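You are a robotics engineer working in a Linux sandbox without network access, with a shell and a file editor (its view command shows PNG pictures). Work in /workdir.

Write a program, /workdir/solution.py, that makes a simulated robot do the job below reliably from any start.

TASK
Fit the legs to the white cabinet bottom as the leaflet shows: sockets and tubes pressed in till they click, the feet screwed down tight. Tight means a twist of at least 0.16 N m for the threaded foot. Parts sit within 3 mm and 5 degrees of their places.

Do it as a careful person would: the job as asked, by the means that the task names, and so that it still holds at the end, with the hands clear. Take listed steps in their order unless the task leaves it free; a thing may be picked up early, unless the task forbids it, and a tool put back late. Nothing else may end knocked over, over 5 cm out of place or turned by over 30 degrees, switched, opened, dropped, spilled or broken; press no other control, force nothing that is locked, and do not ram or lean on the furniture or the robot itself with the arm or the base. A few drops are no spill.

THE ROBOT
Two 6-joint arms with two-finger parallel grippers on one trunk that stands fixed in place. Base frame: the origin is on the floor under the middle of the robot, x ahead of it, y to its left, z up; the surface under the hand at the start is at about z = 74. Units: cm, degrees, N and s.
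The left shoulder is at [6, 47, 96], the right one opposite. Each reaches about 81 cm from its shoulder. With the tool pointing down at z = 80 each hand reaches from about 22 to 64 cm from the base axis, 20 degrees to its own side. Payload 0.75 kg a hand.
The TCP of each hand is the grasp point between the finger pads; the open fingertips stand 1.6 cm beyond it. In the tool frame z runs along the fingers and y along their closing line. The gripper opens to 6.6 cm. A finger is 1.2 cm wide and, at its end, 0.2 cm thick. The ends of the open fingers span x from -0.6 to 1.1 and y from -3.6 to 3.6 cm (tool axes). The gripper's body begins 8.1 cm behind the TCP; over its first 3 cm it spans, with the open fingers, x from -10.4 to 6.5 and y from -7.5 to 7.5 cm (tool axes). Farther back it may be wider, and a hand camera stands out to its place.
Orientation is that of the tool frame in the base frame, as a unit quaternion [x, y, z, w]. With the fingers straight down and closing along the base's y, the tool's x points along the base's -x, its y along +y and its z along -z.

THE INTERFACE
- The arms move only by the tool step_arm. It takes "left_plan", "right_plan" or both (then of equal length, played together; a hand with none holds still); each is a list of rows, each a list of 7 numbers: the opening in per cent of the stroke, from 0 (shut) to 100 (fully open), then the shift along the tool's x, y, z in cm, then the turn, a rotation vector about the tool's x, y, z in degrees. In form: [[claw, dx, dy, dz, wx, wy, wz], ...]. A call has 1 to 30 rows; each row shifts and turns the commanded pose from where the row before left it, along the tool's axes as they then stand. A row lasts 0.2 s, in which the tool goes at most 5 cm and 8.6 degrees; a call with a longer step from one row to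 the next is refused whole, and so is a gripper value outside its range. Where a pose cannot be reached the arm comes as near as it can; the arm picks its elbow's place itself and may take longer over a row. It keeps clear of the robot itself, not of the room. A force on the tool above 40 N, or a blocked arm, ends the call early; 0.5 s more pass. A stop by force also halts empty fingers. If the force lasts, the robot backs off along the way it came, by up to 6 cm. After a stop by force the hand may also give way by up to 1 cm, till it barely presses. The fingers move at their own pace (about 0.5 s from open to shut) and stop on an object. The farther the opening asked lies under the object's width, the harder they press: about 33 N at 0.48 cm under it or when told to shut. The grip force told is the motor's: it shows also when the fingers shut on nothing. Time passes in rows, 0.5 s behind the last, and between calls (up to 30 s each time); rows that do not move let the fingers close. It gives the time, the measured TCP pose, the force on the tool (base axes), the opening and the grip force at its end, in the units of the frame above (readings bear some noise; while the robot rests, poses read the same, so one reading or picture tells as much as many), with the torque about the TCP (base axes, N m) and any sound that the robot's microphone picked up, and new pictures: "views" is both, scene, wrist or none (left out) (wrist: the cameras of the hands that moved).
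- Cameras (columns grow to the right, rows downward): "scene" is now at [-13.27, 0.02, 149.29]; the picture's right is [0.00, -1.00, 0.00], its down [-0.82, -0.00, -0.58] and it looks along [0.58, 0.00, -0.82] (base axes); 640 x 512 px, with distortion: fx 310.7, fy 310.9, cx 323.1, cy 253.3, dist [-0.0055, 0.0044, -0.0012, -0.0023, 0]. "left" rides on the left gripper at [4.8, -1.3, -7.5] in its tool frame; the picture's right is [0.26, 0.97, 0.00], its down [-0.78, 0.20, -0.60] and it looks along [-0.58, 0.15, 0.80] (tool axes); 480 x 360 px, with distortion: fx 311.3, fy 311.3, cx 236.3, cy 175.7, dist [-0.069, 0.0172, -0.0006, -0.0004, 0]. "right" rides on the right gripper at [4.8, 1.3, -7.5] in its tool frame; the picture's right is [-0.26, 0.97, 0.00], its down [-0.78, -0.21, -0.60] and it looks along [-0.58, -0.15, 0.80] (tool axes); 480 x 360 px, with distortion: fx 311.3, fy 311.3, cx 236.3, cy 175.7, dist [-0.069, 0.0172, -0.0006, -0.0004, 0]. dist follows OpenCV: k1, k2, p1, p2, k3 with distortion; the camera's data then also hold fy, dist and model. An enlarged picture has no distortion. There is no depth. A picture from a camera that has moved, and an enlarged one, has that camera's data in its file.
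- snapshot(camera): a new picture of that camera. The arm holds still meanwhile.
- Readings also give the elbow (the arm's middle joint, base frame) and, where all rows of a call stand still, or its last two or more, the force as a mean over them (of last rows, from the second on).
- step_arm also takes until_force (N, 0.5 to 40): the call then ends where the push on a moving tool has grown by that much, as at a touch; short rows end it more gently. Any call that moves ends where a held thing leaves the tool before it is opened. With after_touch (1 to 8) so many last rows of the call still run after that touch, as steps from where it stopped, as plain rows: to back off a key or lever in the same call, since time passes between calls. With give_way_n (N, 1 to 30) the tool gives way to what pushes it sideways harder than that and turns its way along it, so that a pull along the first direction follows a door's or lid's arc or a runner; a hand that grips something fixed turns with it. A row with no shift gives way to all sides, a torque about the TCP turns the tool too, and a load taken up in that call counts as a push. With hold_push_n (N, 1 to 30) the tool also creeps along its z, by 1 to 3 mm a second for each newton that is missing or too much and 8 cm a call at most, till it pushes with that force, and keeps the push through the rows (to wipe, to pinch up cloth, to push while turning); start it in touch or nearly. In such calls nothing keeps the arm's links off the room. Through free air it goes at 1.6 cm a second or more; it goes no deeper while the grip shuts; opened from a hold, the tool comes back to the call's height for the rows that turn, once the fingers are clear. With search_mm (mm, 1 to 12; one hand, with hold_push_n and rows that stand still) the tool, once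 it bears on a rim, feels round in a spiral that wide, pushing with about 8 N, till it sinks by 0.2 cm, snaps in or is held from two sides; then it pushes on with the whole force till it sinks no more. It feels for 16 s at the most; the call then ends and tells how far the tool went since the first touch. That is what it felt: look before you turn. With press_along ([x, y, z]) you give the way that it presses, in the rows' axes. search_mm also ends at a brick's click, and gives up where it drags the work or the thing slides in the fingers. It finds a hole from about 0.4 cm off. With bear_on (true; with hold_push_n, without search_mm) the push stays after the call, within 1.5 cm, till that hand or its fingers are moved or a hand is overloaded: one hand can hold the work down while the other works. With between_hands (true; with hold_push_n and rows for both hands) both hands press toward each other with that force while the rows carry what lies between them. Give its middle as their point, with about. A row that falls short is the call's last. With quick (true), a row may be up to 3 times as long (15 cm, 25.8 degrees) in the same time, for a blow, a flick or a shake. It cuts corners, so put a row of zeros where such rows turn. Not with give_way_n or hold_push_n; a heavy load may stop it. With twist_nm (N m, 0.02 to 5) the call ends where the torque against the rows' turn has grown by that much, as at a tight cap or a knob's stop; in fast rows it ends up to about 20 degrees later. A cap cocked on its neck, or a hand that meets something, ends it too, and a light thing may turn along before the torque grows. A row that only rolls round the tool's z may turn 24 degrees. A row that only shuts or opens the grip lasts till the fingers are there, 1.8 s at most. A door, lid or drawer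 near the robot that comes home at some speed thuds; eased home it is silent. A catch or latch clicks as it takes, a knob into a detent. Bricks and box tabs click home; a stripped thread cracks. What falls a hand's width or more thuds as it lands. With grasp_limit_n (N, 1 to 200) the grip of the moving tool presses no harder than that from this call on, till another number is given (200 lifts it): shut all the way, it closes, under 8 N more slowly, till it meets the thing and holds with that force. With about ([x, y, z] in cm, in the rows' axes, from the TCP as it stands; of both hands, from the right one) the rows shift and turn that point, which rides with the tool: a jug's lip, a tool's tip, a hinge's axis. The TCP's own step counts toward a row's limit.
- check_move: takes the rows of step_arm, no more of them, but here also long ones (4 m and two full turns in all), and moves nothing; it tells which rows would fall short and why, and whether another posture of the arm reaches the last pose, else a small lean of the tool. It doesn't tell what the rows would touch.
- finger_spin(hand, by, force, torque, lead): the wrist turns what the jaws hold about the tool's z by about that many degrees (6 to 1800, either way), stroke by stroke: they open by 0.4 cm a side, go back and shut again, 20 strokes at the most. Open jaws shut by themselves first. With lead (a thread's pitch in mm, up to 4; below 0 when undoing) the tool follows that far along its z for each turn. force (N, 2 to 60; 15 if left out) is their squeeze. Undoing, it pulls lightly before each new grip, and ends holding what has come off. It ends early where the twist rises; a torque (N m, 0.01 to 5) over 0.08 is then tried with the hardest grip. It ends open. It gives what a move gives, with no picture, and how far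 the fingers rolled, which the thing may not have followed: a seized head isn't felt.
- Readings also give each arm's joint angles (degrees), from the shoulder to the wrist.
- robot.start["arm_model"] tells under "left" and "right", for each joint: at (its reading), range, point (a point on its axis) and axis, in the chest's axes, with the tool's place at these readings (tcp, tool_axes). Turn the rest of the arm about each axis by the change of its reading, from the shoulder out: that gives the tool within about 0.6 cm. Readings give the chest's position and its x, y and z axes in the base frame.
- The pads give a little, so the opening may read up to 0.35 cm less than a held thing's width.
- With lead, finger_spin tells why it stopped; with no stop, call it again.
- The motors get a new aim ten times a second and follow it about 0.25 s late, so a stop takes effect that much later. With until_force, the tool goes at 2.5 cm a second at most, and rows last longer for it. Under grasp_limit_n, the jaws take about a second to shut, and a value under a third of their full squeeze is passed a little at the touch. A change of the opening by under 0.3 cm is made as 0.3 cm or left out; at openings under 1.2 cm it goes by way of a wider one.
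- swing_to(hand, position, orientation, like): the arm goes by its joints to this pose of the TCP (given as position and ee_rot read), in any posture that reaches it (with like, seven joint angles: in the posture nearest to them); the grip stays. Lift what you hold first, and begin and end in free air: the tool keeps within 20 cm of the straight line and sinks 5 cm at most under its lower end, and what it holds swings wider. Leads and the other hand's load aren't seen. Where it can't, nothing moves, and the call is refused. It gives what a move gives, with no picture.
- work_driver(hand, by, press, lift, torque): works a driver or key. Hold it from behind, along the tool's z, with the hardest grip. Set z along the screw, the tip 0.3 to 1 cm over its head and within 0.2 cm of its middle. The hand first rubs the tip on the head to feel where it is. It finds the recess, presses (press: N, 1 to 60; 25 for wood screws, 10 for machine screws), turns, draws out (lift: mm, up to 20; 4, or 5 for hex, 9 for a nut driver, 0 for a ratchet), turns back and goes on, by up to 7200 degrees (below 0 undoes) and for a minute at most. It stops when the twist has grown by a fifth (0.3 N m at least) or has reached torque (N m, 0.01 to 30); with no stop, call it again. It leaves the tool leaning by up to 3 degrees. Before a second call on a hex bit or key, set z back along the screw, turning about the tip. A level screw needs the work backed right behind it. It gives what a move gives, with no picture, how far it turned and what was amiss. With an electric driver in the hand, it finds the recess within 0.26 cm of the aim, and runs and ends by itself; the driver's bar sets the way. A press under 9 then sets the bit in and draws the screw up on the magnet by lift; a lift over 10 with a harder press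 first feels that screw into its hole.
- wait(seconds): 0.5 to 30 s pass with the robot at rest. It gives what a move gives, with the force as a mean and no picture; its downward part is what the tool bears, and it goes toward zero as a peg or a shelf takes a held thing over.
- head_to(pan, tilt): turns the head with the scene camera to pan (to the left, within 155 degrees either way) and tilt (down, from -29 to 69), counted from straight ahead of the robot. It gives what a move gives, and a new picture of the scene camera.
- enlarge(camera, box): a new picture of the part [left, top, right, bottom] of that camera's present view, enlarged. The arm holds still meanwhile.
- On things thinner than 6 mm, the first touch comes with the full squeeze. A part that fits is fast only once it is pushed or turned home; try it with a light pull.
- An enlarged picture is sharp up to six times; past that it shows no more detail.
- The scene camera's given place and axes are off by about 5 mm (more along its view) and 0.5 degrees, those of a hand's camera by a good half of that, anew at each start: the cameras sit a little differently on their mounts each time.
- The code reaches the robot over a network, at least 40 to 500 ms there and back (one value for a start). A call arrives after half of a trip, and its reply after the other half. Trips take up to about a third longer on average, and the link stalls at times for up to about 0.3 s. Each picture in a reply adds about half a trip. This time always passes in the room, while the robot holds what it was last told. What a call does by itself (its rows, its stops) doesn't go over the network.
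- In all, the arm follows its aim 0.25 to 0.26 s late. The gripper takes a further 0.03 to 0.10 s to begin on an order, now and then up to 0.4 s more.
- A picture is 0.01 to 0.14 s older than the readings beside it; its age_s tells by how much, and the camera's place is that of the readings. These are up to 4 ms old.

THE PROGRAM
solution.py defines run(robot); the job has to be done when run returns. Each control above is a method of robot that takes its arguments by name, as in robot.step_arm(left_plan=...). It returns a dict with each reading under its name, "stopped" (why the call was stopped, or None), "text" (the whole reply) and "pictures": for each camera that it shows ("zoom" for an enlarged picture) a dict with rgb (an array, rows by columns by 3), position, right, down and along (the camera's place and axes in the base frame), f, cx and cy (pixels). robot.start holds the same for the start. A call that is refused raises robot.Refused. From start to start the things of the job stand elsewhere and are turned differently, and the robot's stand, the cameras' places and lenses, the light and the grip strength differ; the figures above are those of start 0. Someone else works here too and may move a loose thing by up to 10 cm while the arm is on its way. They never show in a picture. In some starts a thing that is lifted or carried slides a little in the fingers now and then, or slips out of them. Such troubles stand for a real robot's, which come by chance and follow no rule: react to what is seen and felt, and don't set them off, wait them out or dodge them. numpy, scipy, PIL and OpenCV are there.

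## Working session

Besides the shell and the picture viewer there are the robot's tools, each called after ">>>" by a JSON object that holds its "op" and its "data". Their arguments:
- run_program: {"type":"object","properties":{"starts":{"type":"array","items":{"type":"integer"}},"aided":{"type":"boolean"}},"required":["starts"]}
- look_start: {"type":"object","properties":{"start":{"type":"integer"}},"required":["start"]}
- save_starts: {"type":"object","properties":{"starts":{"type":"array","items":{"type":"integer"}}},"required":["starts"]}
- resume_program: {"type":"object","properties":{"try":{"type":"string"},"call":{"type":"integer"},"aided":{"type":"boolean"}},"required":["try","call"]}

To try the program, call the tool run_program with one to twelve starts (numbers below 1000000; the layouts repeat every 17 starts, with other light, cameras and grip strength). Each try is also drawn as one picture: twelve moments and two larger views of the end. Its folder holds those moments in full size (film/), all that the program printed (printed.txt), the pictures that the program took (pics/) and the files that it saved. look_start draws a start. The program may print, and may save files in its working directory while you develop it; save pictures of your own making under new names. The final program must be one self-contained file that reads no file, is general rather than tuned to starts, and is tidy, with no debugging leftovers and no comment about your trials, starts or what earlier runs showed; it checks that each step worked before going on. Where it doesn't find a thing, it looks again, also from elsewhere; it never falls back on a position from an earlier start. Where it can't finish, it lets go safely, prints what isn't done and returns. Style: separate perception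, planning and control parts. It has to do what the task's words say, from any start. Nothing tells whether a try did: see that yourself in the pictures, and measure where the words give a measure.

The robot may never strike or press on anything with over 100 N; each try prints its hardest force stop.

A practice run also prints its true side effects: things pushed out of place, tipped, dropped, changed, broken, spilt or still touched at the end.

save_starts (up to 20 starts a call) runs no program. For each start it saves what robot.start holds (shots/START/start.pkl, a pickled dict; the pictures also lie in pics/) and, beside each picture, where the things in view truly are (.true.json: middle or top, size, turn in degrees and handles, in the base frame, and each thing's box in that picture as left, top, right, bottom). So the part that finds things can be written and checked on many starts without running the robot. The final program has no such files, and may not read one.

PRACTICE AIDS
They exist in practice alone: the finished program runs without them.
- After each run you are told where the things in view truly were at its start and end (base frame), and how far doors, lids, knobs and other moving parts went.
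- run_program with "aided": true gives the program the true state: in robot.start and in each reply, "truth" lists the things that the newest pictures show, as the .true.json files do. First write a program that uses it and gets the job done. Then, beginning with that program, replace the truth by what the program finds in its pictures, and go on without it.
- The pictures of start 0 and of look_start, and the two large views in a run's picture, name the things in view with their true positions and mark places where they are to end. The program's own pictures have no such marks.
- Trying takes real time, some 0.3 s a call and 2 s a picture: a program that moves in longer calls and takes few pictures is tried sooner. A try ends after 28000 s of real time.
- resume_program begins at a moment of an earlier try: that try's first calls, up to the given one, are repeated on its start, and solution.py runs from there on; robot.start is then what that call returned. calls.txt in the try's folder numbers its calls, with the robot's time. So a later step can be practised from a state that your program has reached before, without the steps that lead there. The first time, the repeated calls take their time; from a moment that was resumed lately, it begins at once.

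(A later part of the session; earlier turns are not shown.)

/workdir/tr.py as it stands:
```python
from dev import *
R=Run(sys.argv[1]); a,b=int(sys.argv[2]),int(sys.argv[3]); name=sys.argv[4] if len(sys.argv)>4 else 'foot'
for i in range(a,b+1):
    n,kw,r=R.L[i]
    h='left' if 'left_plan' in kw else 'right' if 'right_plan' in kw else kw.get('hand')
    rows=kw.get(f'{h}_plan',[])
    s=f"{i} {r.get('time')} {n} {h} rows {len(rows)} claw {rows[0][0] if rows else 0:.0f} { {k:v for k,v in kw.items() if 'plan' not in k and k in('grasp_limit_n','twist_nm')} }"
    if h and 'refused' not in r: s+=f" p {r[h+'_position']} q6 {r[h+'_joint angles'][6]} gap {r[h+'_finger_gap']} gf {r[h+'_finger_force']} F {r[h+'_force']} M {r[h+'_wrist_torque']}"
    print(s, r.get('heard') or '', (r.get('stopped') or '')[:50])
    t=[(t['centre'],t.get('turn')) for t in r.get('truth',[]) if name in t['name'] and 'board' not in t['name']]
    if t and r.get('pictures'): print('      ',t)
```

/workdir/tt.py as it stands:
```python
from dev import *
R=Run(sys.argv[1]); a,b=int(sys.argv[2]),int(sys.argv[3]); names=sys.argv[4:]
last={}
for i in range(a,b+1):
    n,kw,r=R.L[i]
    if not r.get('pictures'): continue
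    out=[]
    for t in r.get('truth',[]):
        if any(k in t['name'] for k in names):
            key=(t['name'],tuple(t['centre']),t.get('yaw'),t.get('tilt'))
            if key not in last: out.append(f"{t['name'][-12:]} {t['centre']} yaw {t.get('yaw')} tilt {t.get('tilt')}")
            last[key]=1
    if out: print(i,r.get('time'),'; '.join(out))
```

```bash
cd /workdir && d=$(ls -d runs/028*29*); grep -n "" $d/dev.txt | sed -n '/foot at/,$p' | cut -c1-200 | head -260
```

```text
325: 522   1008 foot at [ 51.07 -35.91  76.7 ] tilt 0 to (9.0, -7.8) by right cost 5.6
326: 525   1028    part 0.72 at [ 51.07 -35.95  76.66] tilt 0 off [ 0.   -0.03 -0.04]
327: 525   1028    pick cost 6.2 lean 20 roll [0. 0. 0.] opening 6.6
328: 527   1032    at grasp [0.22 0.12 0.03 0.04 0.   0.08] F [3.9 1.2 3. ]
329: 530   1036    held 0.72 gap 4.78 moved [-0.22  0.01  0.   -0.17  0.36  0.16]
330: 533   1045    held 0.71 gap 4.78 moved [ 0.08  0.    0.32 -0.28  0.27  0.26]
331: 537   1050    slab 1.84 moved [-0.  0.  0.  0.  0.  0.]
332: 539   1058    held 0.75 gap 4.78 moved [ 0.   -0.   -0.01  0.05 -0.09 -0.04]
333: 543   1063    slab 1.83 moved [ 0. -0.  0.  0.  0.  0.]
334: 545   1070    held 0.72 gap 4.78 moved [ 0.    0.   -0.01 -0.05  0.04  0.05]
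335: 545   1070    panel 0.82 moved [ 0.04  0.05 -0.05 -0.19 -0.12  0.06]
336: 545   1070    place (9.0, -7.8) cost 5.3
337: 548   1073    held 0.72 gap 4.78 moved [ 0.   -0.01  0.    0.12  0.07 -0.12]
338: 548   1073    panel 0.83 moved [ 0.   -0.01 -0.01  0.01 -0.01 -0.11]
339: 549   1075      down [0.1  0.01 2.49] bias [-0.06 -0.01 -0.02]
340: 550   1076      down [-0.05 -0.13  1.87] bias [-0.03  0.07  0.06]
341: 551   1078      down [-0.03 -0.04  1.79] bias [-0.01  0.09  0.02]
342: 552   1079      down [-0.05 -0.01  1.78] bias [ 0.02  0.09 -0.08]
343: 553   1080      down [-0.08  0.01  1.66] bias [ 0.06  0.09 -0.12]
344: 554   1081      down [-0.    0.03  1.33] bias [0.07 0.07 0.  ]
345: 554   1081    near [-0.    0.03  1.33]
346: 555   1082    probe [0.03 0.03 1.22] F [-16.1 -15.3   4.8]
347: 555   1082    in [0.03 0.03 1.22] F [-16.1 -15.3   4.8]
348: 556   1083    panel 0.84 moved [ 0.01  0.05 -0.01 -0.05 -0.    0.16]
349: 562   1092    panel 0.84 moved [-0.04 -0.06  0.05  0.09 -0.08 -0.24]
350: 562   1092    height 0.75 miss [ 0.02 -0.01  1.2 ] tilt 0.4 upright True
351: 565   1102    turn 0 miss [-0.1  -0.08 -0.44 -0.08  0.43  0.39] torque [ 0.27 -0.07  0.09] F [-15.4 -19.1  -0.1]
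352: 565   1102    stroke 95 total 95
353: 569   1109    panel 0.85 moved [-0.1  -0.08  0.    0.03  0.    0.07]
354: 569   1109    height 0.74 miss [ 0.03 -0.02  1.08] tilt 0.4 upright True
355: 572   1117    turn 0 miss [ 0.07  0.03  0.67  0.28 -0.34  0.22] torque [0.02 0.03 0.1 ] F [-11.8 -13.1   3.8]
356: 572   1117    stroke 95 total 190
357: 576   1125    panel 0.85 moved [-0.02  0.    0.01  0.02  0.01 -0.03]
358: 576   1125    height 0.74 miss [ 0.03 -0.02  0.98] tilt 0.4 upright True
359: 579   1134    turn 0 miss [ 0.01 -0.01  0.05 -0.02 -0.18  0.27] torque [ 0.2  -0.03  0.13] F [-14.1 -18.2   0.8]
360: 579   1134    stroke 95 total 285
361: 583   1141    panel 0.86 moved [ 0.06 -0.04 -0.01  0.02  0.02 -0.05]
362: 583   1141    height 0.75 miss [ 0.02 -0.01  0.87] tilt 0.6 upright True
363: 586   1149    turn 0 miss [-0.04 -0.05  0.13  0.02 -0.21  0.15] torque [ 0.14 -0.09  0.11] F [-13.9 -17.2   0.3]
364: 586   1149    stroke 95 total 380
365: 590   1156    panel 0.86 moved [ 0.01 -0.06 -0.01  0.02  0.01 -0.07]
366: 590   1156    height 0.76 miss [ 0.02 -0.01  0.77] tilt 0.4 upright True
367: 593   1165    turn 0 miss [-0.02  0.05  0.15 -0.13 -0.12  0.13] torque [-0.34  0.26  0.01] F [ 5.4  7.8 12.5]
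368: 593   1165    stroke 95 total 475
369: 597   1172    panel 0.84 moved [-0.06 -0.02  0.    0.02 -0.    0.04]
370: 597   1172    height 0.75 miss [ 0.03 -0.02  0.67] tilt 0.5 upright True
371: 600   1181    turn 0 miss [ 0.02 -0.01  0.1  -0.   -0.1   0.13] torque [ 0.23 -0.14  0.08] F [-13.5 -17.3   0.3]
372: 600   1181    stroke 95 total 570
373: 604   1188    panel 0.85 moved [ 0.02 -0.    0.01  0.01 -0.    0.03]
374: 604   1188    height 0.73 miss [ 0.03 -0.01  0.57] tilt 0.5 upright True
375: 607   1197    turn 0 miss [ 0.03  0.02  0.31  0.07 -0.26  0.24] torque [ 0.1  -0.05  0.12] F [-15.  -18.2   1.7]
376: 607   1197    stroke 95 total 665
377: 611   1204    panel 0.84 moved [-0.03 -0.    0.    0.01  0.    0.01]
378: 611   1204    height 0.75 miss [ 0.03 -0.01  0.45] tilt 0.5 upright True
379: 614   1213    turn 0 miss [-0.06  0.04 -0.01 -0.13  0.11  0.29] torque [ 0.28 -0.13  0.07] F [-12.7 -17.7  -0.3]
380: 614   1213    stroke 95 total 760
381: 618   1220    panel 0.84 moved [-0.01 -0.01 -0.    0.01 -0.   -0.01]
382: 618   1220    height 0.75 miss [ 0.04 -0.02  0.34] tilt 0.4 upright True
383: 621   1228    turn 0 miss [-0.   -0.03  0.27 -0.09 -0.16  0.48] torque [ 0.11 -0.04  0.1 ] F [-14.6 -18.8   1.2]
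384: 621   1228    stroke 95 total 855
385: 625   1236    panel 0.85 moved [ 0.03 -0.07  0.    0.02  0.02 -0.09]
386: 625   1236    height 0.74 miss [ 0.03 -0.02  0.25] tilt 0.6 upright True
387: 628   1247    turn 0 miss [-0.15 -0.07 -0.48 -0.18  0.16  0.19] torque [ 0.3  -0.07  0.05] F [-14.4 -17.2  -0.5]
388: 628   1247    stroke 95 total 950
389: 632   1254    panel 0.84 moved [-0.1  -0.08  0.    0.01 -0.01  0.02]
390: 632   1254    height 0.74 miss [ 0.03 -0.01  0.14] tilt 0.4 upright True
391: 635   1263    turn 0 miss [-0.04 -0.01  0.15 -0.08  0.03  0.51] torque [ 0.16 -0.1   0.05] F [-16.6 -17.3   0.2]
392: 635   1263    stroke 95 total 1045
393: 639   1271    panel 0.86 moved [ 0.04 -0.03  0.01  0.02  0.02 -0.2 ]
394: 639   1271    height 0.74 miss [ 0.04 -0.02  0.02] tilt 0.3 upright True
395: 642   1276    tighten gone 1.22 torque [ 0.48 -0.08 -0.01] F [-0.3  3.2 -0.9] moved [ 0.01 -0.02  0.01]
396: 643   1277    tighten gone 1.71 torque [0.46 0.   0.  ] F [ 3.9  7.3 -0.2] moved [ 0.01 -0.03  0.  ]
397: 644   1278    stroke 0 total 1085
398: 648   1283    panel 0.86 moved [ 0.06 -0.07 -0.01  0.02 -0.   -0.13]
399: 648   1283    height 0.74 miss [ 0.05 -0.01  0.01] tilt 0.3 upright True
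400: 651   1292    turn 0 miss [-0.1  -0.03 -0.19 -0.24  0.07  0.96] torque [ 0.24 -0.13  0.32] F [-13.3 -17.9  -1.8]
401: 651   1292    stroke 95 total 1180
402: 655   1300    panel 0.84 moved [ 0.03 -0.08 -0.01  0.01 -0.01 -0.19]
403: 655   1300    height 0.74 miss [ 0.04 -0.   -0.01] tilt 0.6 upright True
404: 658   1304    tighten gone 0.76 torque [0.47 0.2  0.14] F [ 9.7 10.7  1. ] moved [ 0.07 -0.2  -0.1 ]
405: 659   1305    tighten gone 1.21 torque [0.45 0.12 0.2 ] F [ 4.9  7.5 -0.4] moved [ 0.04 -0.21 -0.02]
406: 660   1307    tighten gone 1.67 torque [0.15 0.4  0.3 ] F [16.5 17.4  3.8] moved [ 0.05 -0.14  0.01]
407: 661   1308    tighten gone 1.82 torque [0.47 0.19 0.19] F [ 5.3  5.9 -0.5] moved [ 0.02 -0.19 -0.02]
408: 662   1309    stroke 0 total 1220
409: 666   1314    panel 0.41 moved [-0.06 -0.09  0.36  0.19  0.37 -6.54]
410: 666   1314 ## the panel is not where it was seen
411: 672   1322    slab 1.82 moved [ -2.42   1.63   0.06  -0.05   0.17 -15.63]
412: 677   1350    panel 0.80 moved [-0.03 -0.01 -0.03  0.04 -0.1  -0.03]
413: 677   1350    height 0.72 miss [ 0.01 -0.05 -0.04] tilt 0.6 upright True
414: 679   1353    at grasp [ 0.12 -0.01  0.05  0.13 -0.12 -0.09] F [0.6 1.8 4.2]
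415: 680   1354    goal [ 3.03  4.52  0.01 -0.05  0.09  8.03]
416: 681   1356    slide [-0.02 -0.24 -0.03 -0.41  0.6  -0.89] F [-10.3  -9.7   1.5]
417: 683   1358    panel 0.74 moved [ 0.08 -0.02 -0.01 -0.16  0.01 -0.85]
418: 684   1360    slide [ 0.04 -0.29  0.02 -0.46  0.49 -1.38] F [ -9.  -12.5   3. ]
419: 686   1362    panel 0.73 moved [ 0.06  0.02  0.03  0.01 -0.01 -0.48]
420: 686   1362    goal [-0.33  0.57  0.    0.09  0.11  1.84]
421: 687   1363    slide [ 0.09 -0.24  0.02 -0.36  0.34 -1.58] F [ -6.9 -10.7   3. ]
422: 689   1365    panel 0.72 moved [ 0.05  0.03  0.02  0.   -0.05 -0.11]
423: 698   1380    slab 1.74 moved [ 0.01  0.02 -0.02  0.09  0.15  0.01]
424: 702   1400    panel 0.71 moved [ 0.11 -0.17  0.   -0.   -0.   -0.29]
425: 702   1400    height 0.65 miss [-0.   -0.02 -0.04] tilt 0.4 upright True
426: 705   1412    turn 0 miss [-0.06  0.03  0.03 -0.02  0.69  1.48] torque [-0.08 -0.23  0.45] F [-18.7  14.4   0.2]
427: 705   1412    stroke 100 total 100
428: 709   1420    panel 0.76 moved [ 0.08 -0.03 -0.02 -0.    0.03 -0.1 ]
429: 709   1420    height 0.73 miss [-0.01  0.01 -0.04] tilt 0.5 upright True
430: 712   1424    tighten gone 0.66 torque [ 0.56 -0.11  0.32] F [ 15.6 -14.9   1.8] moved [-0.12  0.05 -0.02]
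431: 713   1426    tighten gone 0.85 torque [ 0.58 -0.03  0.41] F [ 15.3 -14.6   2.8] moved [-0.13 -0.06  0.  ]
432: 714   1427    tighten gone 1.01 torque [0.75 0.07 0.51] F [ 18.7 -18.9   4.3] moved [-0.23 -0.07 -0.  ]
433: 718   1433 ## foot 1 is fast
434: 723   1440    slab 1.76 moved [-0.83  0.24  0.01  0.   -0.03 -1.19]
435: 723   1440 foot at [ 52.49 -27.98  75.87] tilt 50 to (-9.0, -7.8) by right cost 7.9
436: 726   1458    part 0.69 at [ 52.5  -28.06  75.81] tilt 51 off [ 0.   -0.08 -0.06]
437: 726   1458    pick cost 8.0 lean 21 roll [0. 0. 0.] opening 6.6
438: 728   1463    at grasp [ 0.    0.09 -0.01  0.19 -0.07 -0.38] F [2.5 2.  3.3]
439: 731   1467    held 0.71 gap 4.84 moved [-0.12  0.   -0.03 -0.16 -0.11 -0.23]
440: 735   1474    held 0.64 gap 4.84 moved [ 0.    0.01  0.01 -0.14  0.32 -0.21]
441: 735   1474    panel 0.81 moved [-0.01 -0.04 -0.   -0.15  0.06 -0.05]
442: 735   1474    place (-9.0, -7.8) cost 3.6
443: 738   1478    held 0.65 gap 4.84 moved [ 0.01 -0.   -0.   -0.05  0.35 -0.07]
444: 738   1478    panel 0.85 moved [-0.01  0.01  0.01  0.01  0.02  0.01]
445: 739   1480      down [-0.03  0.07  2.22] bias [ 0.02 -0.04  0.04]
446: 740   1481      down [-0.04  0.03  1.8 ] bias [ 0.04 -0.06  0.06]
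447: 741   1482      down [-0.01 -0.03  1.66] bias [ 0.05 -0.04  0.04]
448: 741   1482    near [-0.01 -0.03  1.66]
449: 742   1483    probe [ 0.02 -0.04  1.12] F [0.8 0.3 6.5]
450: 742   1483    in [ 0.02 -0.04  1.12] F [0.8 0.3 6.5]
451: 743   1484    panel 0.85 moved [ 0.01 -0.03  0.   -0.   -0.   -0.03]
452: 752   1505    panel 0.78 moved [ 0.    0.02  0.    0.11 -0.15 -0.03]
453: 752   1505    height 0.65 miss [-0.02 -0.01  1.21] tilt 1.1 upright True
454: 755   1515    turn 0 miss [-0.05 -0.04 -0.29 -0.28  0.38  0.38] torque [-0.16  0.24  0.08] F [-3.4 -1.7  1. ]
455: 756   1519    turn 20 miss [-0.04  0.01 -0.27 -0.14  0.27  0.25] torque [0.02 0.19 0.06] F [10.4  9.4 -3.9]
456: 757   1523    turn 40 miss [-0.06 -0.05 -0.24 -0.1   0.04  0.13] torque [ 0.21 -0.12  0.05] F [ 1.4  0.9 -9.1]
457: 758   1524    turn 60 miss [-0.06 -0.02 -0.16 -0.1   0.11  0.01] torque [ 0.11 -0.19  0.05] F [-8.1 -5.1 -9.5]
458: 758   1524    stroke 305 total 305
459: 763   1537    panel 0.77 moved [-0.11 -0.07 -0.    0.01  0.03 -0.21]
460: 763   1537    height 0.66 miss [-0.01  0.01  0.82] tilt 0.6 upright True
461: 766   1547    turn 0 miss [-0.17 -0.15 -0.48 -0.51  0.5   0.63] torque [ 0.04 -0.12  0.06] F [-14.1  -9.9  -4.4]
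462: 767   1551    turn 20 miss [-0.01 -0.14 -0.41 -0.25  0.37  0.4 ] torque [0.01 0.22 0.05] F [ 9.9  8.3 -5.3]
463: 768   1555    turn 40 miss [ 0.02 -0.14 -0.42 -0.14  0.24  0.13] torque [-0.16  0.3   0.08] F [13.9  8.6 -2.8]
464: 769   1556    turn 60 miss [ 0.02 -0.12 -0.41 -0.15  0.23 -0.03] torque [ 0.23 -0.15  0.01] F [-0.4 -0.8 -9.3]
465: 769   1556    stroke 305 total 610
466: 774   1569    panel 0.78 moved [ 0.04 -0.08 -0.   -0.   -0.02 -0.13]
467: 774   1569    height 0.68 miss [0.  0.  0.5] tilt 0.7 upright True
468: 777   1578    turn 0 miss [-0.07  0.08 -0.14 -0.08  0.11  0.41] torque [ 0.2  -0.17  0.06] F [-11.1  -7.6  -1.4]
469: 778   1583    turn 20 miss [ 0.05 -0.11 -0.14 -0.24  0.12  0.33] torque [-0.15  0.05  0.1 ] F [9.3 7.4 4.7]
470: 779   1587    turn 40 miss [-0.07 -0.14 -0.12  0.05  0.09  0.35] torque [-0.25  0.17  0.1 ] F [ 6.6  4.9 -6.1]
471: 780   1588    turn 60 miss [-0.07 -0.11 -0.12 -0.03 -0.02  0.  ] torque [ 0.26 -0.04  0.04] F [-13.9 -10.9  -6.2]
472: 780   1588    stroke 305 total 915
473: 785   1601    panel 0.75 moved [ 0.02 -0.02 -0.01  0.    0.01 -0.02]
474: 785   1601    height 0.68 miss [-0.   -0.    0.16] tilt 0.8 upright True
475: 788   1610    turn 0 miss [-0.1  -0.14 -0.16 -0.28  0.46  0.32] torque [ 0.07 -0.2   0.05] F [-13.6 -11.2  -0.5]
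476: 789   1616    ! None stopped in row 14 (right hand): the torque grew by the amount asked; the commanded pose is now the measured one
477: 789   1616    turn 20 miss [ 0.17  0.21 -0.15  0.2  -0.12 25.04] torque [ 0.07 -0.21 -0.28] F [-3.  -0.9 -0.3]
478: 789   1616    stroke 175 total 1090
479: 793   1625    panel 0.78 moved [ 0.1   0.09  0.01  0.02 -0.01  0.31]
480: 793   1625    height 0.67 miss [-0.01 -0.03  0.04] tilt 1.3 upright True
481: 796   1630    tighten gone 0.36 torque [-0.42 -0.02  0.33] F [1.1 1.5 6.7] moved [ 0.01 -0.    0.  ]
482: 797   1631    tighten gone 0.21 torque [-1.01  0.15  0.62] F [ 8.3  6.9 10.3] moved [-0.   -0.01  0.01]
483: 801   1637 ## foot 2 is fast
484: 806   1645    slab 1.76 moved [-0.01  0.03 -0.02  0.02  0.05  0.07]
485: 806   1645 foot at [ 67.63 -44.74  75.88] tilt 51 to (9.0, 7.8) by right cost 18.6
486: 808   1660    part 0.64 at [ 67.56 -44.79  75.99] tilt 51 off [-0.07 -0.05  0.11]
487: 808   1660    pick cost 18.7 lean 9 roll [0. 0. 0.] opening 6.6
488: 810   1664    at grasp [ 0.02  0.07 -0.06 -0.04  0.2   0.05] F [-20.4  -0.4   3.3]
489: 813   1668    held 0.61 gap 4.84 moved [-0.17  0.07  0.07  0.05 -3.27 -0.25]
490: 813   1668    place [ 60.  -14.   75.5] cost 15.9
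491: 817   1677    held 0.60 gap 4.84 moved [ 0.21 -0.02 -0.09 -0.04  3.42  0.19]
492: 819   1680    put [ 0.19 -0.19  0.07 -0.19 -0.43  0.09] F [-15.8  -5.4   8.1]
493: 827   1691    slab 1.77 moved [ 0. -0.  0.  0.  0.  0.]
494: 827   1691 foot at [ 60.29 -14.09  75.51] tilt 1 to (9.0, 7.8) by right cost 2.2
495: 829   1707    part 0.64 at [ 60.19 -14.14  75.66] tilt 2 off [-0.11 -0.05  0.15]
496: 829   1707    pick cost 4.6 lean 18 roll [0. 0. 0.] opening 6.6
497: 831   1712    at grasp [-0.01  0.21 -0.05 -0.04  0.07 -0.01] F [-13.9  -7.6   2.5]
498: 834   1716    held 0.68 gap 4.84 moved [ 0.19 -0.    0.05  0.42 -0.5  -0.39]
499: 838   1724    held 0.72 gap 4.84 moved [-0.   -0.    0.    0.06 -0.06 -0.05]
500: 838   1724    panel 0.80 moved [ 0.02  0.   -0.01 -0.01 -0.01  0.01]
501: 838   1724    place (9.0, 7.8) cost 1.7
502: 841   1728    held 0.72 gap 4.84 moved [ 0.01  0.   -0.01  0.    0.08 -0.  ]
503: 841   1728    panel 0.74 moved [ 0.03  0.   -0.01 -0.09  0.03 -0.18]
504: 842   1729      down [ 0.   -0.17  2.05] bias [-0.    0.1   0.12]
505: 843   1730      down [-0.07 -0.05  1.92] bias [0.04 0.13 0.09]
506: 844   1731      down [0.03 0.1  1.61] bias [0.03 0.07 0.13]
507: 844   1731    near [0.03 0.1  1.61]
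508: 845   1732    probe [0.05 0.09 1.12] F [ 2.9  2.7 10.5]
509: 845   1732    in [0.05 0.09 1.12] F [ 2.9  2.7 10.5]
510: 846   1733    panel 0.76 moved [ 0.03  0.02 -0.02 -0.04 -0.04 -0.04]
511: 854   1752    panel 0.77 moved [-0.03 -0.07 -0.05  0.09  0.1   0.2 ]
512: 854   1752    height 0.68 miss [0.01 0.   1.2 ] tilt 0.3 upright True
513: 857   1762    turn 0 miss [ 0.    0.04 -0.23  0.24  0.03  0.31] torque [-0.11 -0.25 -0.01] F [-5.2  9.7 -3.9]
514: 858   1766    turn 20 miss [-0.04  0.09 -0.23  0.27  0.25  0.32] torque [-0.17 -0.28 -0.01] F [ 4.8 -7.6 -6.6]
515: 859   1770    turn 40 miss [-0.1   0.13 -0.23  0.32  0.15  0.2 ] torque [0.21 0.08 0.07] F [  7.  -11.5  -3.3]
516: 859   1770    stroke 300 total 300
517: 864   1783    panel 0.74 moved [-0.07  0.12 -0.01  0.01  0.01  0.04]
518: 864   1783    height 0.70 miss [-0.01 -0.    0.9 ] tilt 0.8 upright True
519: 867   1792    turn 0 miss [ 0.03  0.05 -0.17  0.29  0.11  0.28] torque [0.19 0.03 0.09] F [ 0.7 -1.6  2.3]
520: 868   1797    turn 20 miss [-0.01  0.05 -0.21  0.13 -0.11  0.36] torque [ 0.12 -0.06  0.04] F [  9.9 -15.7  -3.3]
521: 869   1801    turn 40 miss [-0.11  0.14 -0.18  0.19  0.2   0.57] torque [ 0.16 -0.15  0.05] F [ 5.2 -7.6 -6. ]
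522: 869   1801    stroke 300 total 600
523: 874   1814    panel 0.75 moved [-0.1   0.12 -0.01  0.01  0.01 -0.06]
524: 874   1814    height 0.70 miss [-0.02  0.01  0.57] tilt 0.8 upright True
525: 877   1823    turn 0 miss [-0.04  0.03 -0.21  0.15  0.27  0.41] torque [-0.01 -0.12  0.06] F [-5.5  9.2 -1.5]
526: 878   1827    turn 20 miss [ 0.04  0.14 -0.23  0.16 -0.15 -0.02] torque [ 0.18 -0.01  0.05] F [ 10.3 -15.3  -3.3]
527: 879   1831    turn 40 miss [-0.12  0.07 -0.17 -0.06  0.11  0.39] torque [-0.08 -0.2   0.04] F [ 2.7 -6.2 -8.4]
528: 879   1831    stroke 300 total 900
529: 884   1844    panel 0.76 moved [-0.07  0.06 -0.01  0.01 -0.    0.08]
530: 884   1844    height 0.68 miss [-0.    0.01  0.24] tilt 0.7 upright True
531: 887   1853    turn 0 miss [-0.02  0.02 -0.1  -0.02  0.11  0.35] torque [ 0.08 -0.12  0.07] F [-6.4 11.7 -0.2]
532: 888   1857    ! None stopped in row 14 (left hand): the torque grew by the amount asked; the commanded pose is now the measured one
533: 888   1857    turn 20 miss [ 0.03 -0.08 -0.14  0.18  0.13 23.31] torque [ 0.2   0.24 -0.16] F [ 6.2 -7.8  4.5]
534: 888   1857    stroke 175 total 1075
535: 892   1867    panel 0.74 moved [-0.01  0.    0.04  0.03 -0.01  0.11]
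536: 892   1867    height 0.70 miss [-0.02 -0.    0.09] tilt 1.1 upright True
537: 895   1872    tighten gone 0.21 torque [-0.27  0.24  0.35] F [ 1.1 -0.3  5.7] moved [-0.01  0.01 -0.  ]
538: 899   1878 ## foot 3 is fast
539: 904   1884    slab 1.76 moved [-0.07  0.07  0.09 -0.01 -0.09 -0.17]
540: 908   1901    panel 0.76 moved [-0.02 -0.01 -0.02  0.03 -0.05 -0.09]
541: 908   1901    height 0.75 miss [-0.01 -0.05 -0.04] tilt 0.6 upright True
542: 910   1904    at grasp [ 0.1   0.06 -0.05 -0.08 -0.19  0.18] F [2.3 2.6 4.4]
543: 911   1906    goal [ 7.66 -4.98  0.01 -0.03  0.05  7.62]
544: 912   1908    slide [-0.55  0.49  0.01  0.05  0.37  1.71] F [-11.8  -6.6  -0.1]
545: 914   1910    panel 0.73 moved [ 0.06  0.01  0.11 -0.16 -0.02  0.44]
546: 915   1912    slide [-0.41  0.49  0.02  0.15  0.29  1.74] F [-11.4  -6.2  -0.2]
547: 917   1914    panel 0.73 moved [ 0.01 -0.02 -0.1   0.06 -0.08  1.79]
548: 918   1916    slide [-0.53  0.52  0.03  0.26  0.25  1.84] F [-12.8  -4.5   2.4]
549: 920   1918    panel 0.73 moved [ 0.02 -0.02  0.01  0.17 -0.    1.42]
550: 920   1918    goal [ 1.08 -0.99 -0.05 -0.12  0.16 -3.37]
551: 921   1920    slide [-0.51  0.51 -0.01  0.04  0.03  3.2 ] F [-7.6 -0.3 -2.2]
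552: 923   1922    panel 0.72 moved [ 0.01 -0.02  0.01 -0.08 -0.08  0.33]
553: 932   1936    slab 1.67 moved [-0.02  0.05 -0.06 -0.05  0.23  0.14]
554: 932   1936 foot at [ 44.78 -54.7   75.51] tilt 0 to (-9.0, 7.8) by right cost 0.2
555: 935   1952    part 0.62 at [ 44.73 -54.66  75.58] tilt 0 off [-0.05  0.04  0.07]
556: 935   1952    pick cost 0.2 lean 0 roll [0. 0. 0.] opening 6.6
557: 937   1956    at grasp [ 0.03  0.1   0.13 -0.08 -0.17  0.22] F [ 3.1 -0.4  3.1]
558: 940   1960    held 0.69 gap 4.84 moved [ 0.08  0.01  0.07 -0.41 -0.24  0.  ]
559: 943   1967    held 0.70 gap 4.8 moved [-0.   -0.01  0.01  0.31  0.08  0.  ]
560: 943   1967    panel 0.79 moved [-0.01 -0.04 -0.    0.04  0.01 -0.03]
561: 943   1967    place (-9.0, 7.8) cost 0.0
562: 946   1971    held 0.70 gap 4.8 moved [-0.   -0.    0.    0.11 -0.11  0.  ]
563: 946   1971    panel 0.75 moved [-0.01  0.01 -0.02 -0.03 -0.02 -0.03]
564: 947   1972      down [-0.06 -0.05  2.23] bias [ 0.03  0.03 -0.01]
565: 948   1973      down [-0.03  0.03  1.89] bias [ 0.05  0.01 -0.04]
566: 949   1974      down [-0.08 -0.07  1.66] bias [ 0.1   0.05 -0.03]
567: 949   1974    near [-0.08 -0.07  1.66]
568: 950   1976    probe [ 0.01 -0.02  1.15] F [ 1.9  2.8 16.5]
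569: 950   1976    in [ 0.01 -0.02  1.15] F [ 1.9  2.8 16.5]
570: 951   1977    panel 0.75 moved [ 0.02 -0.04 -0.02 -0.02 -0.   -0.03]
571: 957   1988    panel 0.78 moved [-0.07  0.01  0.02  0.04  0.04  0.08]
572: 957   1988    height 0.65 miss [-0.01 -0.    1.23] tilt 0.7 upright True
573: 960   1998    turn 0 miss [-0.09  0.04 -0.19 -0.11  0.25  0.57] torque [-0.14  0.02  0.09] F [-3.3 -3.8 -2. ]
574: 961   2002    turn 20 miss [-0.03  0.   -0.19 -0.08  0.17  0.15] torque [0.01 0.21 0.04] F [6.2 5.8 1.3]
575: 962   2006    turn 40 miss [-0.01 -0.13 -0.17 -0.03 -0.07  0.39] torque [-0.21  0.17  0.08] F [ 9.5  6.5 -2.5]
576: 963   2007    turn 60 miss [-0.05 -0.11 -0.16 -0.11 -0.08  0.33] torque [ 0.12 -0.17  0.07] F [-1.1 -1.1 -8.6]
577: 963   2007    stroke 305 total 305
578: 968   2020    panel 0.78 moved [-0.01 -0.07  0.03  0.06  0.01 -0.04]
579: 968   2020    height 0.69 miss [0.   0.01 0.85] tilt 0.7 upright True
580: 971   2029    turn 0 miss [-0.01  0.08 -0.07 -0.08 -0.16  0.6 ] torque [0.02 0.   0.07] F [-9.9 -5.3  1. ]
581: 972   2033    turn 20 miss [ 0.1   0.01 -0.05  0.08  0.15  0.17] torque [-0.37  0.22  0.13] F [7.  5.9 8.5]
582: 973   2037    turn 40 miss [-0.03 -0.   -0.06 -0.18 -0.07  0.52] torque [-0.04 -0.04 -0.02] F [ 8.3  3.5 -0.6]
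583: 974   2038    turn 60 miss [-0.04 -0.01 -0.05 -0.07 -0.07  0.28] torque [-0.26 -0.12  0.1 ] F [ 6.1  4.1 -3.4]
584: 974   2038    stroke 305 total 610
```

```bash
cd /workdir && python3 tr.py 28:29 648 667 bottom | cut -c1-260; python3 tt.py 28:29 630 720 bottom
```

```text
648 1282.6 step_arm right rows 1 claw 100 {} p [48.41, -1.59, 86.94] q6 -54.8 gap 6.6 gf 0.0 F [6.7, 6.5, 1.2] M [-0.14, 0.22, 0.05]  
       [([41.3, -11.0, 74.9], None)]
649 1284.0 step_arm right rows 1 claw 100 {} p [48.55, -1.84, 85.84] q6 -55.1 gap 6.6 gf 0.0 F [8.1, 8.0, 2.4] M [-0.21, 0.17, 0.01]  
650 1287.1 step_arm right rows 6 claw 0 {'grasp_limit_n': 9} p [48.59, -1.89, 85.76] q6 -55.1 gap 4.88 gf 8.2 F [8.2, 7.9, 4.4] M [-0.22, 0.18, 0.07]  
651 1292.2 step_arm right rows 17 claw 0 {'twist_nm': 0.2} p [48.39, -1.78, 85.7] q6 51.3 gap 4.92 gf 7.7 F [-13.3, -17.9, -1.8] M [0.24, -0.13, 0.32]  
652 1293.7 step_arm right rows 3 claw 100 {'grasp_limit_n': 200} p [48.44, -1.71, 85.79] q6 52.5 gap 6.6 gf 0.1 F [-10.0, -13.3, 0.2] M [0.17, -0.02, 0.04]  
653 1297.6 step_arm right rows 15 claw 100 {} p [48.66, -1.75, 86.94] q6 -54.8 gap 6.6 gf 0.0 F [-17.5, -15.0, -1.2] M [0.09, -0.25, -0.06]  
654 1298.6 swing_to right rows 0 claw 0 {} p [48.73, -1.85, 87.09] q6 -54.7 gap 6.6 gf 0.2 F [-11.0, -10.9, -3.4] M [0.18, -0.12, -0.04]  
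655 1299.5 step_arm right rows 1 claw 100 {} p [48.74, -1.84, 87.1] q6 -54.7 gap 6.6 gf 0.0 F [-2.2, -3.1, -0.5] M [-0.09, 0.06, 0.07]  
       [([41.3, -11.0, 74.9], None)]
656 1301.0 step_arm right rows 2 claw 100 {} p [48.64, -1.8, 86.41] q6 -54.8 gap 6.6 gf 0.0 F [18.2, 14.8, -0.2] M [-0.2, 0.12, 0.06]  
657 1302.6 step_arm right rows 3 claw 0 {'grasp_limit_n': 200} p [48.33, -1.56, 86.28] q6 -54.8 gap 4.84 gf 33.0 F [11.4, 11.5, -0.1] M [-0.14, 0.13, -0.15]  
658 1303.9 step_arm right rows 3 claw 0 {} p [48.39, -1.76, 86.18] q6 -53.9 gap 4.84 gf 32.8 F [9.7, 10.7, 1.0] M [0.47, 0.2, 0.14]  
659 1305.3 step_arm right rows 3 claw 0 {} p [48.42, -1.98, 86.15] q6 -52.7 gap 4.84 gf 32.4 F [4.9, 7.5, -0.4] M [0.45, 0.12, 0.2]  
660 1306.7 step_arm right rows 3 claw 0 {} p [48.47, -2.11, 86.15] q6 -51.0 gap 4.84 gf 32.6 F [16.5, 17.4, 3.8] M [0.15, 0.4, 0.3]  
661 1308.1 step_arm right rows 3 claw 0 {} p [48.5, -2.29, 86.12] q6 -49.0 gap 4.84 gf 32.5 F [5.3, 5.9, -0.5] M [0.47, 0.19, 0.19]  
662 1309.3 step_arm right rows 2 claw 0 {} p [48.5, -2.32, 86.12] q6 -49.0 gap 4.84 gf 32.3 F [0.3, 0.3, 0.0] M [0.0, 0.28, 0.14]  
663 1310.8 step_arm right rows 3 claw 100 {'grasp_limit_n': 200} p [48.5, -2.31, 86.13] q6 -49.0 gap 6.6 gf 0.2 F [1.1, -0.4, -1.0] M [-0.01, 0.04, 0.04]  
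664 1311.8 step_arm right rows 1 claw 100 {} p [48.61, -1.74, 86.88] q6 -54.4 gap 6.6 gf 0.0 F [-17.0, -15.0, -1.6] M [0.1, -0.23, -0.07]  
665 1312.8 swing_to right rows 0 claw 0 {} p [48.65, -1.71, 86.93] q6 -54.4 gap 6.6 gf 0.0 F [7.9, 6.9, 0.2] M [-0.07, 0.04, 0.01]  
666 1313.7 step_arm right rows 1 claw 100 {} p [48.65, -1.71, 86.93] q6 -54.4 gap 6.6 gf 0.0 F [6.6, 5.2, -0.5] M [-0.01, 0.01, 0.0]  
       [([38.9, -9.4, 74.9], None)]
667 1315.9 step_arm right rows 2 claw 100 {} p [48.04, -2.35, 91.59] q6 -53.6 gap 6.6 gf 0.1 F [14.5, 13.6, -0.6] M [0.2, -0.1, -0.01]  
632 1254.3 binet bottom [41.2, -11.0, 74.9] yaw -87.0 tilt 0
639 1270.6 binet bottom [41.3, -11.0, 74.9] yaw -87.0 tilt 0
666 1313.7 binet bottom [38.9, -9.4, 74.9] yaw -103.0 tilt 0
683 1357.9 binet bottom [40.6, -7.7, 74.9] yaw -101.0 tilt 0
686 1361.9 binet bottom [42.2, -5.5, 74.9] yaw -97.0 tilt 0
689 1365.3 binet bottom [42.2, -5.4, 74.9] yaw -97.0 tilt 0
```

```bash
cd /workdir && d=$(ls -d runs/028*27*); grep -n "" $d/dev.txt | grep -n "##\|foot at\|tighten\|stroke\|goal" | cut -c1-200 | tail -80
```

```text
44:44:  79    190 ## socket 1 is fast
45:45:  79    190    goal [-8.  -1.5  0.  -0.  -0.  -8. ]
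52:52:  88    200    goal [-1.45  4.58 -0.05  0.17 -0.05 -6.71]
86:86: 133    266 ## socket 2 is fast
111:111: 167    320 ## socket 3 is fast
137:137: 201    369 ## socket 4 is fast
146:146: 218    401 ## the tube slipped out of the right hand
180:180: 283    517 ## tube 1 is fast
219:219: 350    623 ## tube 2 is fast
266:266: 430    753 ## tube 3 is fast
317:317: 525    915 ## tube 4 is fast
321:321: 534    926 foot at [ 37.19 -37.9   75.88] tilt 52 to (9.0, -7.8) by right cost 11.0
342:342: 568   1005    stroke 110 total 110
347:347: 576   1021    stroke 110 total 220
352:352: 584   1037    stroke 110 total 330
357:357: 592   1054    stroke 110 total 440
362:362: 600   1069    stroke 110 total 550
367:367: 608   1086    stroke 110 total 660
372:372: 616   1102    stroke 110 total 770
377:377: 624   1118    stroke 110 total 880
382:382: 632   1134    stroke 110 total 990
385:385: 639   1145    tighten gone 1.95 torque [ 0.63 -0.26  0.01] F [ 13.2 -12.6   0. ] moved [-0.43 -0.2  -0.42]
386:386: 640   1146    tighten gone 2.08 torque [0.54 0.22 0.07] F [ 11.5 -10.3   4.1] moved [-0.43 -0.2  -0.  ]
387:387: 641   1147    stroke 0 total 1030
392:392: 648   1160    stroke 90 total 1120
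395:395: 655   1171    tighten gone 0.80 torque [ 0.97 -0.07  0.42] F [ 15.9 -17.3   4. ] moved [-0.31 -0.04 -0.01]
396:396: 656   1172    tighten gone 0.93 torque [ 0.75 -0.32  0.41] F [ 13.1 -13.2   3.3] moved [-0.26 -0.11  0.01]
397:397: 660   1178 ## foot 1 is fast
399:399: 665   1184 foot at [ 43.36 -31.66  76.7 ] tilt 0 to (9.0, 7.8) by right cost 11.4
408:408: 686   1231 foot at [40.28 -7.89 75.51] tilt 0 to (9.0, 7.8) by left cost 2.6
432:432: 721   1309    stroke 305 total 305
439:439: 732   1339    stroke 305 total 610
446:446: 743   1368    stroke 305 total 915
453:453: 753   1400    stroke 290 total 1205
457:457: 760   1420 ## the foot is not in its place
462:462: 774   1425 foot at [ 44.69 -39.49  75.51] tilt 1 to (-9.0, -7.8) by right cost 3.1
486:486: 807   1540    stroke 305 total 305
493:493: 818   1569    stroke 305 total 610
500:500: 829   1601    stroke 305 total 915
505:505: 838   1628    stroke 200 total 1115
508:508: 845   1641    tighten gone 0.18 torque [0.25 0.58 0.36] F [ 7.4 -9.7 10.2] moved [0.   0.01 0.  ]
509:509: 849   1646 ## foot 2 is fast
514:514: 863   1652 foot at [ 50.96 -39.6   75.87] tilt 51 to (9.0, 7.8) by right cost 11.0
523:523: 884   1735 foot at [40.07 -7.72 75.5 ] tilt 0 to (9.0, 7.8) by left cost 2.6
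536:536: 903   1778 ## the foot did not go in
544:544: 923   1817    stroke 5 total 40
547:547: 930   1825    tighten gone 0.23 torque [-0.03  0.14  0.39] F [ 2.2 -1.3  5.8] moved [-0.01 -0.01  0.01]
548:548: 934   1830 ## foot 3 is fast
553:553: 948   1835 foot at [58.    9.95 75.5 ] tilt 0 to (-9.0, 7.8) by left cost 2.6
576:576: 980   1926    stroke 305 total 305
583:583: 991   1955    stroke 305 total 610
590:590:1002   1985    stroke 305 total 915
596:596:1011   2009    stroke 170 total 1085
599:599:1018   2022    tighten gone 0.44 torque [0.06 0.94 0.38] F [ 3.8 -4.3  8.8] moved [-0.01  0.   -0.  ]
600:600:1022   2027 ## foot 4 is fast
602:602:1027   2032 ## all four legs are fitted
603:603:1027   2032 ## real 6787 sim 2031.6
```

```bash
cd /workdir && cat devhead.py; cat w.py | head -70; cat t2.py; for d in runs/02[458]*; do tail -1 $d/dev.txt | sed "s|^|$d |"; done
```

```text
import pickle, time, traceback
np.set_printoptions(precision=2, suppress=True, linewidth=200)
DEV = dict(robot=None, trace=[], setbacks=0, n=0)
def now():
    for _, _, r in DEV['robot'].log[::-1]:
        if 'time' in r: return r['time']
def say(*a):
    if DEV['robot']: DEV.setdefault('out', open('dev.txt', 'a')).write(f"{len(DEV['robot'].log)-1:4d} {now():6.0f} " + ' '.join(map(str, a)) + '\n'); DEV['out'].flush()
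_print = print
def print(*a): say('##', *a); _print(*a)
def setback():
    DEV['setbacks'] += 1
    if DEV['setbacks'] > MAX_SETBACKS: raise SystemExit('too many setbacks')
def trace(label, picture=None, things=(), screens=(), **data):
    if not DEV['robot']: return
    n = len(DEV['robot'].log) - 1
    DEV['trace'].append(dict(n=n, label=label, camera=picture and picture.camera, things=[(t.kind and t.kind.name, t.pose) for t in things],
                             screens=[(t.kind.name if t.kind else 'panel' if t.shape is PANEL else 'board' if t.shape is BOARD else t.shape.corners, t.pose) for t in screens], **data))
_run = run
def run(robot):
    DEV['robot'] = robot = Logged(robot); t0 = time.time()
    try: _run(robot)
    except SystemExit as e: print(e)
    except Exception: print(traceback.format_exc())
    finally:
        robot.save(); pickle.dump(DEV['trace'], open('trace.pkl', 'wb')); print('real', round(time.time() - t0), 'sim', now())
from dev import *
def world_at(run, n):
    """the world of a run at call n, from its trace (boards from the cached first look of the layout)"""
    R=Run(run); st=int(run.split(':')[1]); W,arms=offline(RUNS[17+st%17])
    t=[t for t in R.T if t['label']=='survey' and t['n']<=n][-1]
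    W.panel=Thing(PANEL,t['panel']); W.bench=W.panel.pose
    txt=[l for l in open(R.d+'/dev.txt') if int(l.split()[0])<=n] if True else []
    site=None
    for l in txt:
        if ' to (' in l: site=eval(l.split(' to ')[1].split(' by')[0])
        if 'is fast' in l: W.legs[site].append(KN[l.split()[3]])
    found=[part(KN[k],T) for k,T,s in t['parts']]
    W.parts=[p for kind in KINDS for p in [p for p in found if p.kind is kind][:W.missing(kind)]]
    return W,arms,R
def sketch(W,name='v/a.png',extra=(),scale=12):
    im=np.full((int(60*scale),int(110*scale),3),235,np.uint8)
    def px(P): return np.round(np.c_[(55-P[:,1])*scale,(78-P[:,0])*scale]).astype(np.int32)
    for t,c in [(t,(150,110,70)) for t in W.boards]+[(W.panel,(255,255,255))]+[(t,(90,90,90)) for t in W.fitted()]+[(t,(40,40,200)) for t in W.parts]:
        for s in t.shape.solids: cv2.fillConvexPoly(im,cv2.convexHull(px(apply(t.pose,s.corners()))),c)
        cv2.polylines(im,[cv2.convexHull(px(t.corners))],True,(0,0,0),1)
    for t in extra: cv2.polylines(im,[cv2.convexHull(px(t.corners))],True,(200,0,0),1)
    if name: cv2.imwrite(name,im[...,::-1])
    return im
from dev import *
import multiprocessing as mp
class Fit_:
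    """stands in for the fitter: slides the panel at once"""
    def __init__(s,W,PL): s.W,s.PL,s.s=W,PL,''
    def take_hold(s,site,kind):
        pk=s.PL.top_hold(kind,site); pk.arm.q=pk.arm.cal.joints(pk.tool); return pk
    def let_go(s,*a): pass
    def slide_panel(s,arm,site,places):
        W=s.W; P0=W.panel.pose; goal=next((T for T in places if s.PL.can_slide(arm,arm.tool,T)),P0)
        riders=[p for p in W.parts if p not in W.beside()]
        W.panel=Thing(PANEL,goal); W.bench=goal
        for p in riders: W.parts[W.parts.index(p)]=part(p.kind,goal@inverse(P0)@p.pose)
        s.s+=f" <{offset(P0,goal)[[0,1,5]].round(1)} home {offset(W.home,goal)[[0,1,5]].round(1)}> "
def one(d):
    W,arms=offline(d); PL=Planner(W,arms); t0=time.time()
    J=Job.__new__(Job); J.world,J.planner,J.arms=W,PL,arms; F=J.fitter=Fit_(W,PL)
    W.parts=[p for k in KINDS for p in W.loose(k)[:4]]
    counts,setbacks=defaultdict(Counter),0
    while True:
        tried=counts[len(W.fitted())]
        step=next((step for step,most in J.choices(setbacks>2) if tried[step]<most),None)
        if step is None: break
        tried[step]+=1
        if step[0].__name__=='shift_panel': F.s+='S'; step[0](*step[1:]); setbacks=0; continue
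        if step[0].__name__!='bring': F.s+=step[0].__name__; break
        kind=step[1]; site=J.next_site(kind); R=J.next_route(kind,site); pk=R.pick
        if not np.isfinite(pk.cost):
            F.s+='INF '; setbacks+=1
            if tried[step]>7: break
            continue
        setbacks=0
        pk.arm.q=pk.arm.cal.joints(pk.tool)
        if pk.roll.any(): F.s+=f'R{length(pk.roll):.1f}'+('!' if PL.straddle(pk.arm,pk.thing) is None else '')
        W.parts.remove(pk.thing)
        pl=PL.best_place(pk.arm,kind,inverse(pk.grasp),R.targets); T=pl.pose
        F.s+=f"{pk.arm.name[0]}{pk.cost:.0f}"+('n' if pk.opening<openings(kind)[0] else '')
        if kind is FOOT: F.s+=f"v{angle(apply(pk.grasp@pk.arm.cal.mount(),(0,0,0))-(0,0,1.5),UP):.0f}"
        if pl.target.site:
            W.legs[site].append(kind)
            if len(W.fitted())==1:
                pk.arm.q=pk.arm.cal.joints(T@pk.grasp); F.slide_panel(pk.arm,site,PL.working_places())
            if kind is FOOT:
                a,sw=PL.strokes(W.seat(site,FOOT)); F.s+=f"[{5*len(sw)},{lean(sw[0]):.0f}]"
            F.s+=' '
        else:
            W.staged=part(kind,T); W.parts.append(W.staged); F.s+=('L' if W.staged.tilt>5 else 'U')+('p' if W.panel.covers(W.staged.middle) else '')
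    print(int(d[-2:])%17,round(time.time()-t0),'OK' if len(W.fitted())==12 else 'FAILED',F.s,flush=True)
with mp.Pool(2) as P: P.map(one,[RUNS[17+int(a)] for a in sys.argv[1:] or range(17)],1)
runs/024_start21  877   1720 ## real 3271 sim 1719.7
runs/024_start22 1003   2030 ## real 3850 sim 2030.2
runs/024_start24  408    734 ## real 1652 sim 733.6
runs/024_start25  817   1675 ## real 3194 sim 1675.4
runs/024_start26  773   1585 ## real 3084 sim 1585.2
runs/024_start28  834   1693 ## real 3337 sim 1693.4
runs/024_start29  479   1022 ## real 1883 sim 1022.5
runs/024_start30  539    849 ## real 1760 sim 848.7
runs/025_start17  886   1654 ## real 3305 sim 1654.2
runs/025_start19  898   1696 ## real 3273 sim 1696.0
runs/025_start23  692   1633 ## real 2773 sim 1632.9
runs/025_start24  884   1988 ## real 3853 sim 1988.3
runs/025_start29  473   1077 ## real 2163 sim 1076.8
runs/025_start30  779   1419 ## real 2836 sim 1419.0
runs/025_start32 1052   1932 ## real 3881 sim 1932.5
runs/025_start33  821   1633 ## real 3229 sim 1633.3
runs/028_start24  944   1982 ## real 6754 sim 1981.8
runs/028_start27 1027   2032 ## real 6787 sim 2031.6
runs/028_start29 1010   2126 ## real 7217 sim 2126.4
runs/028_start57  631   1085 ## real 3486 sim 1085.1
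```

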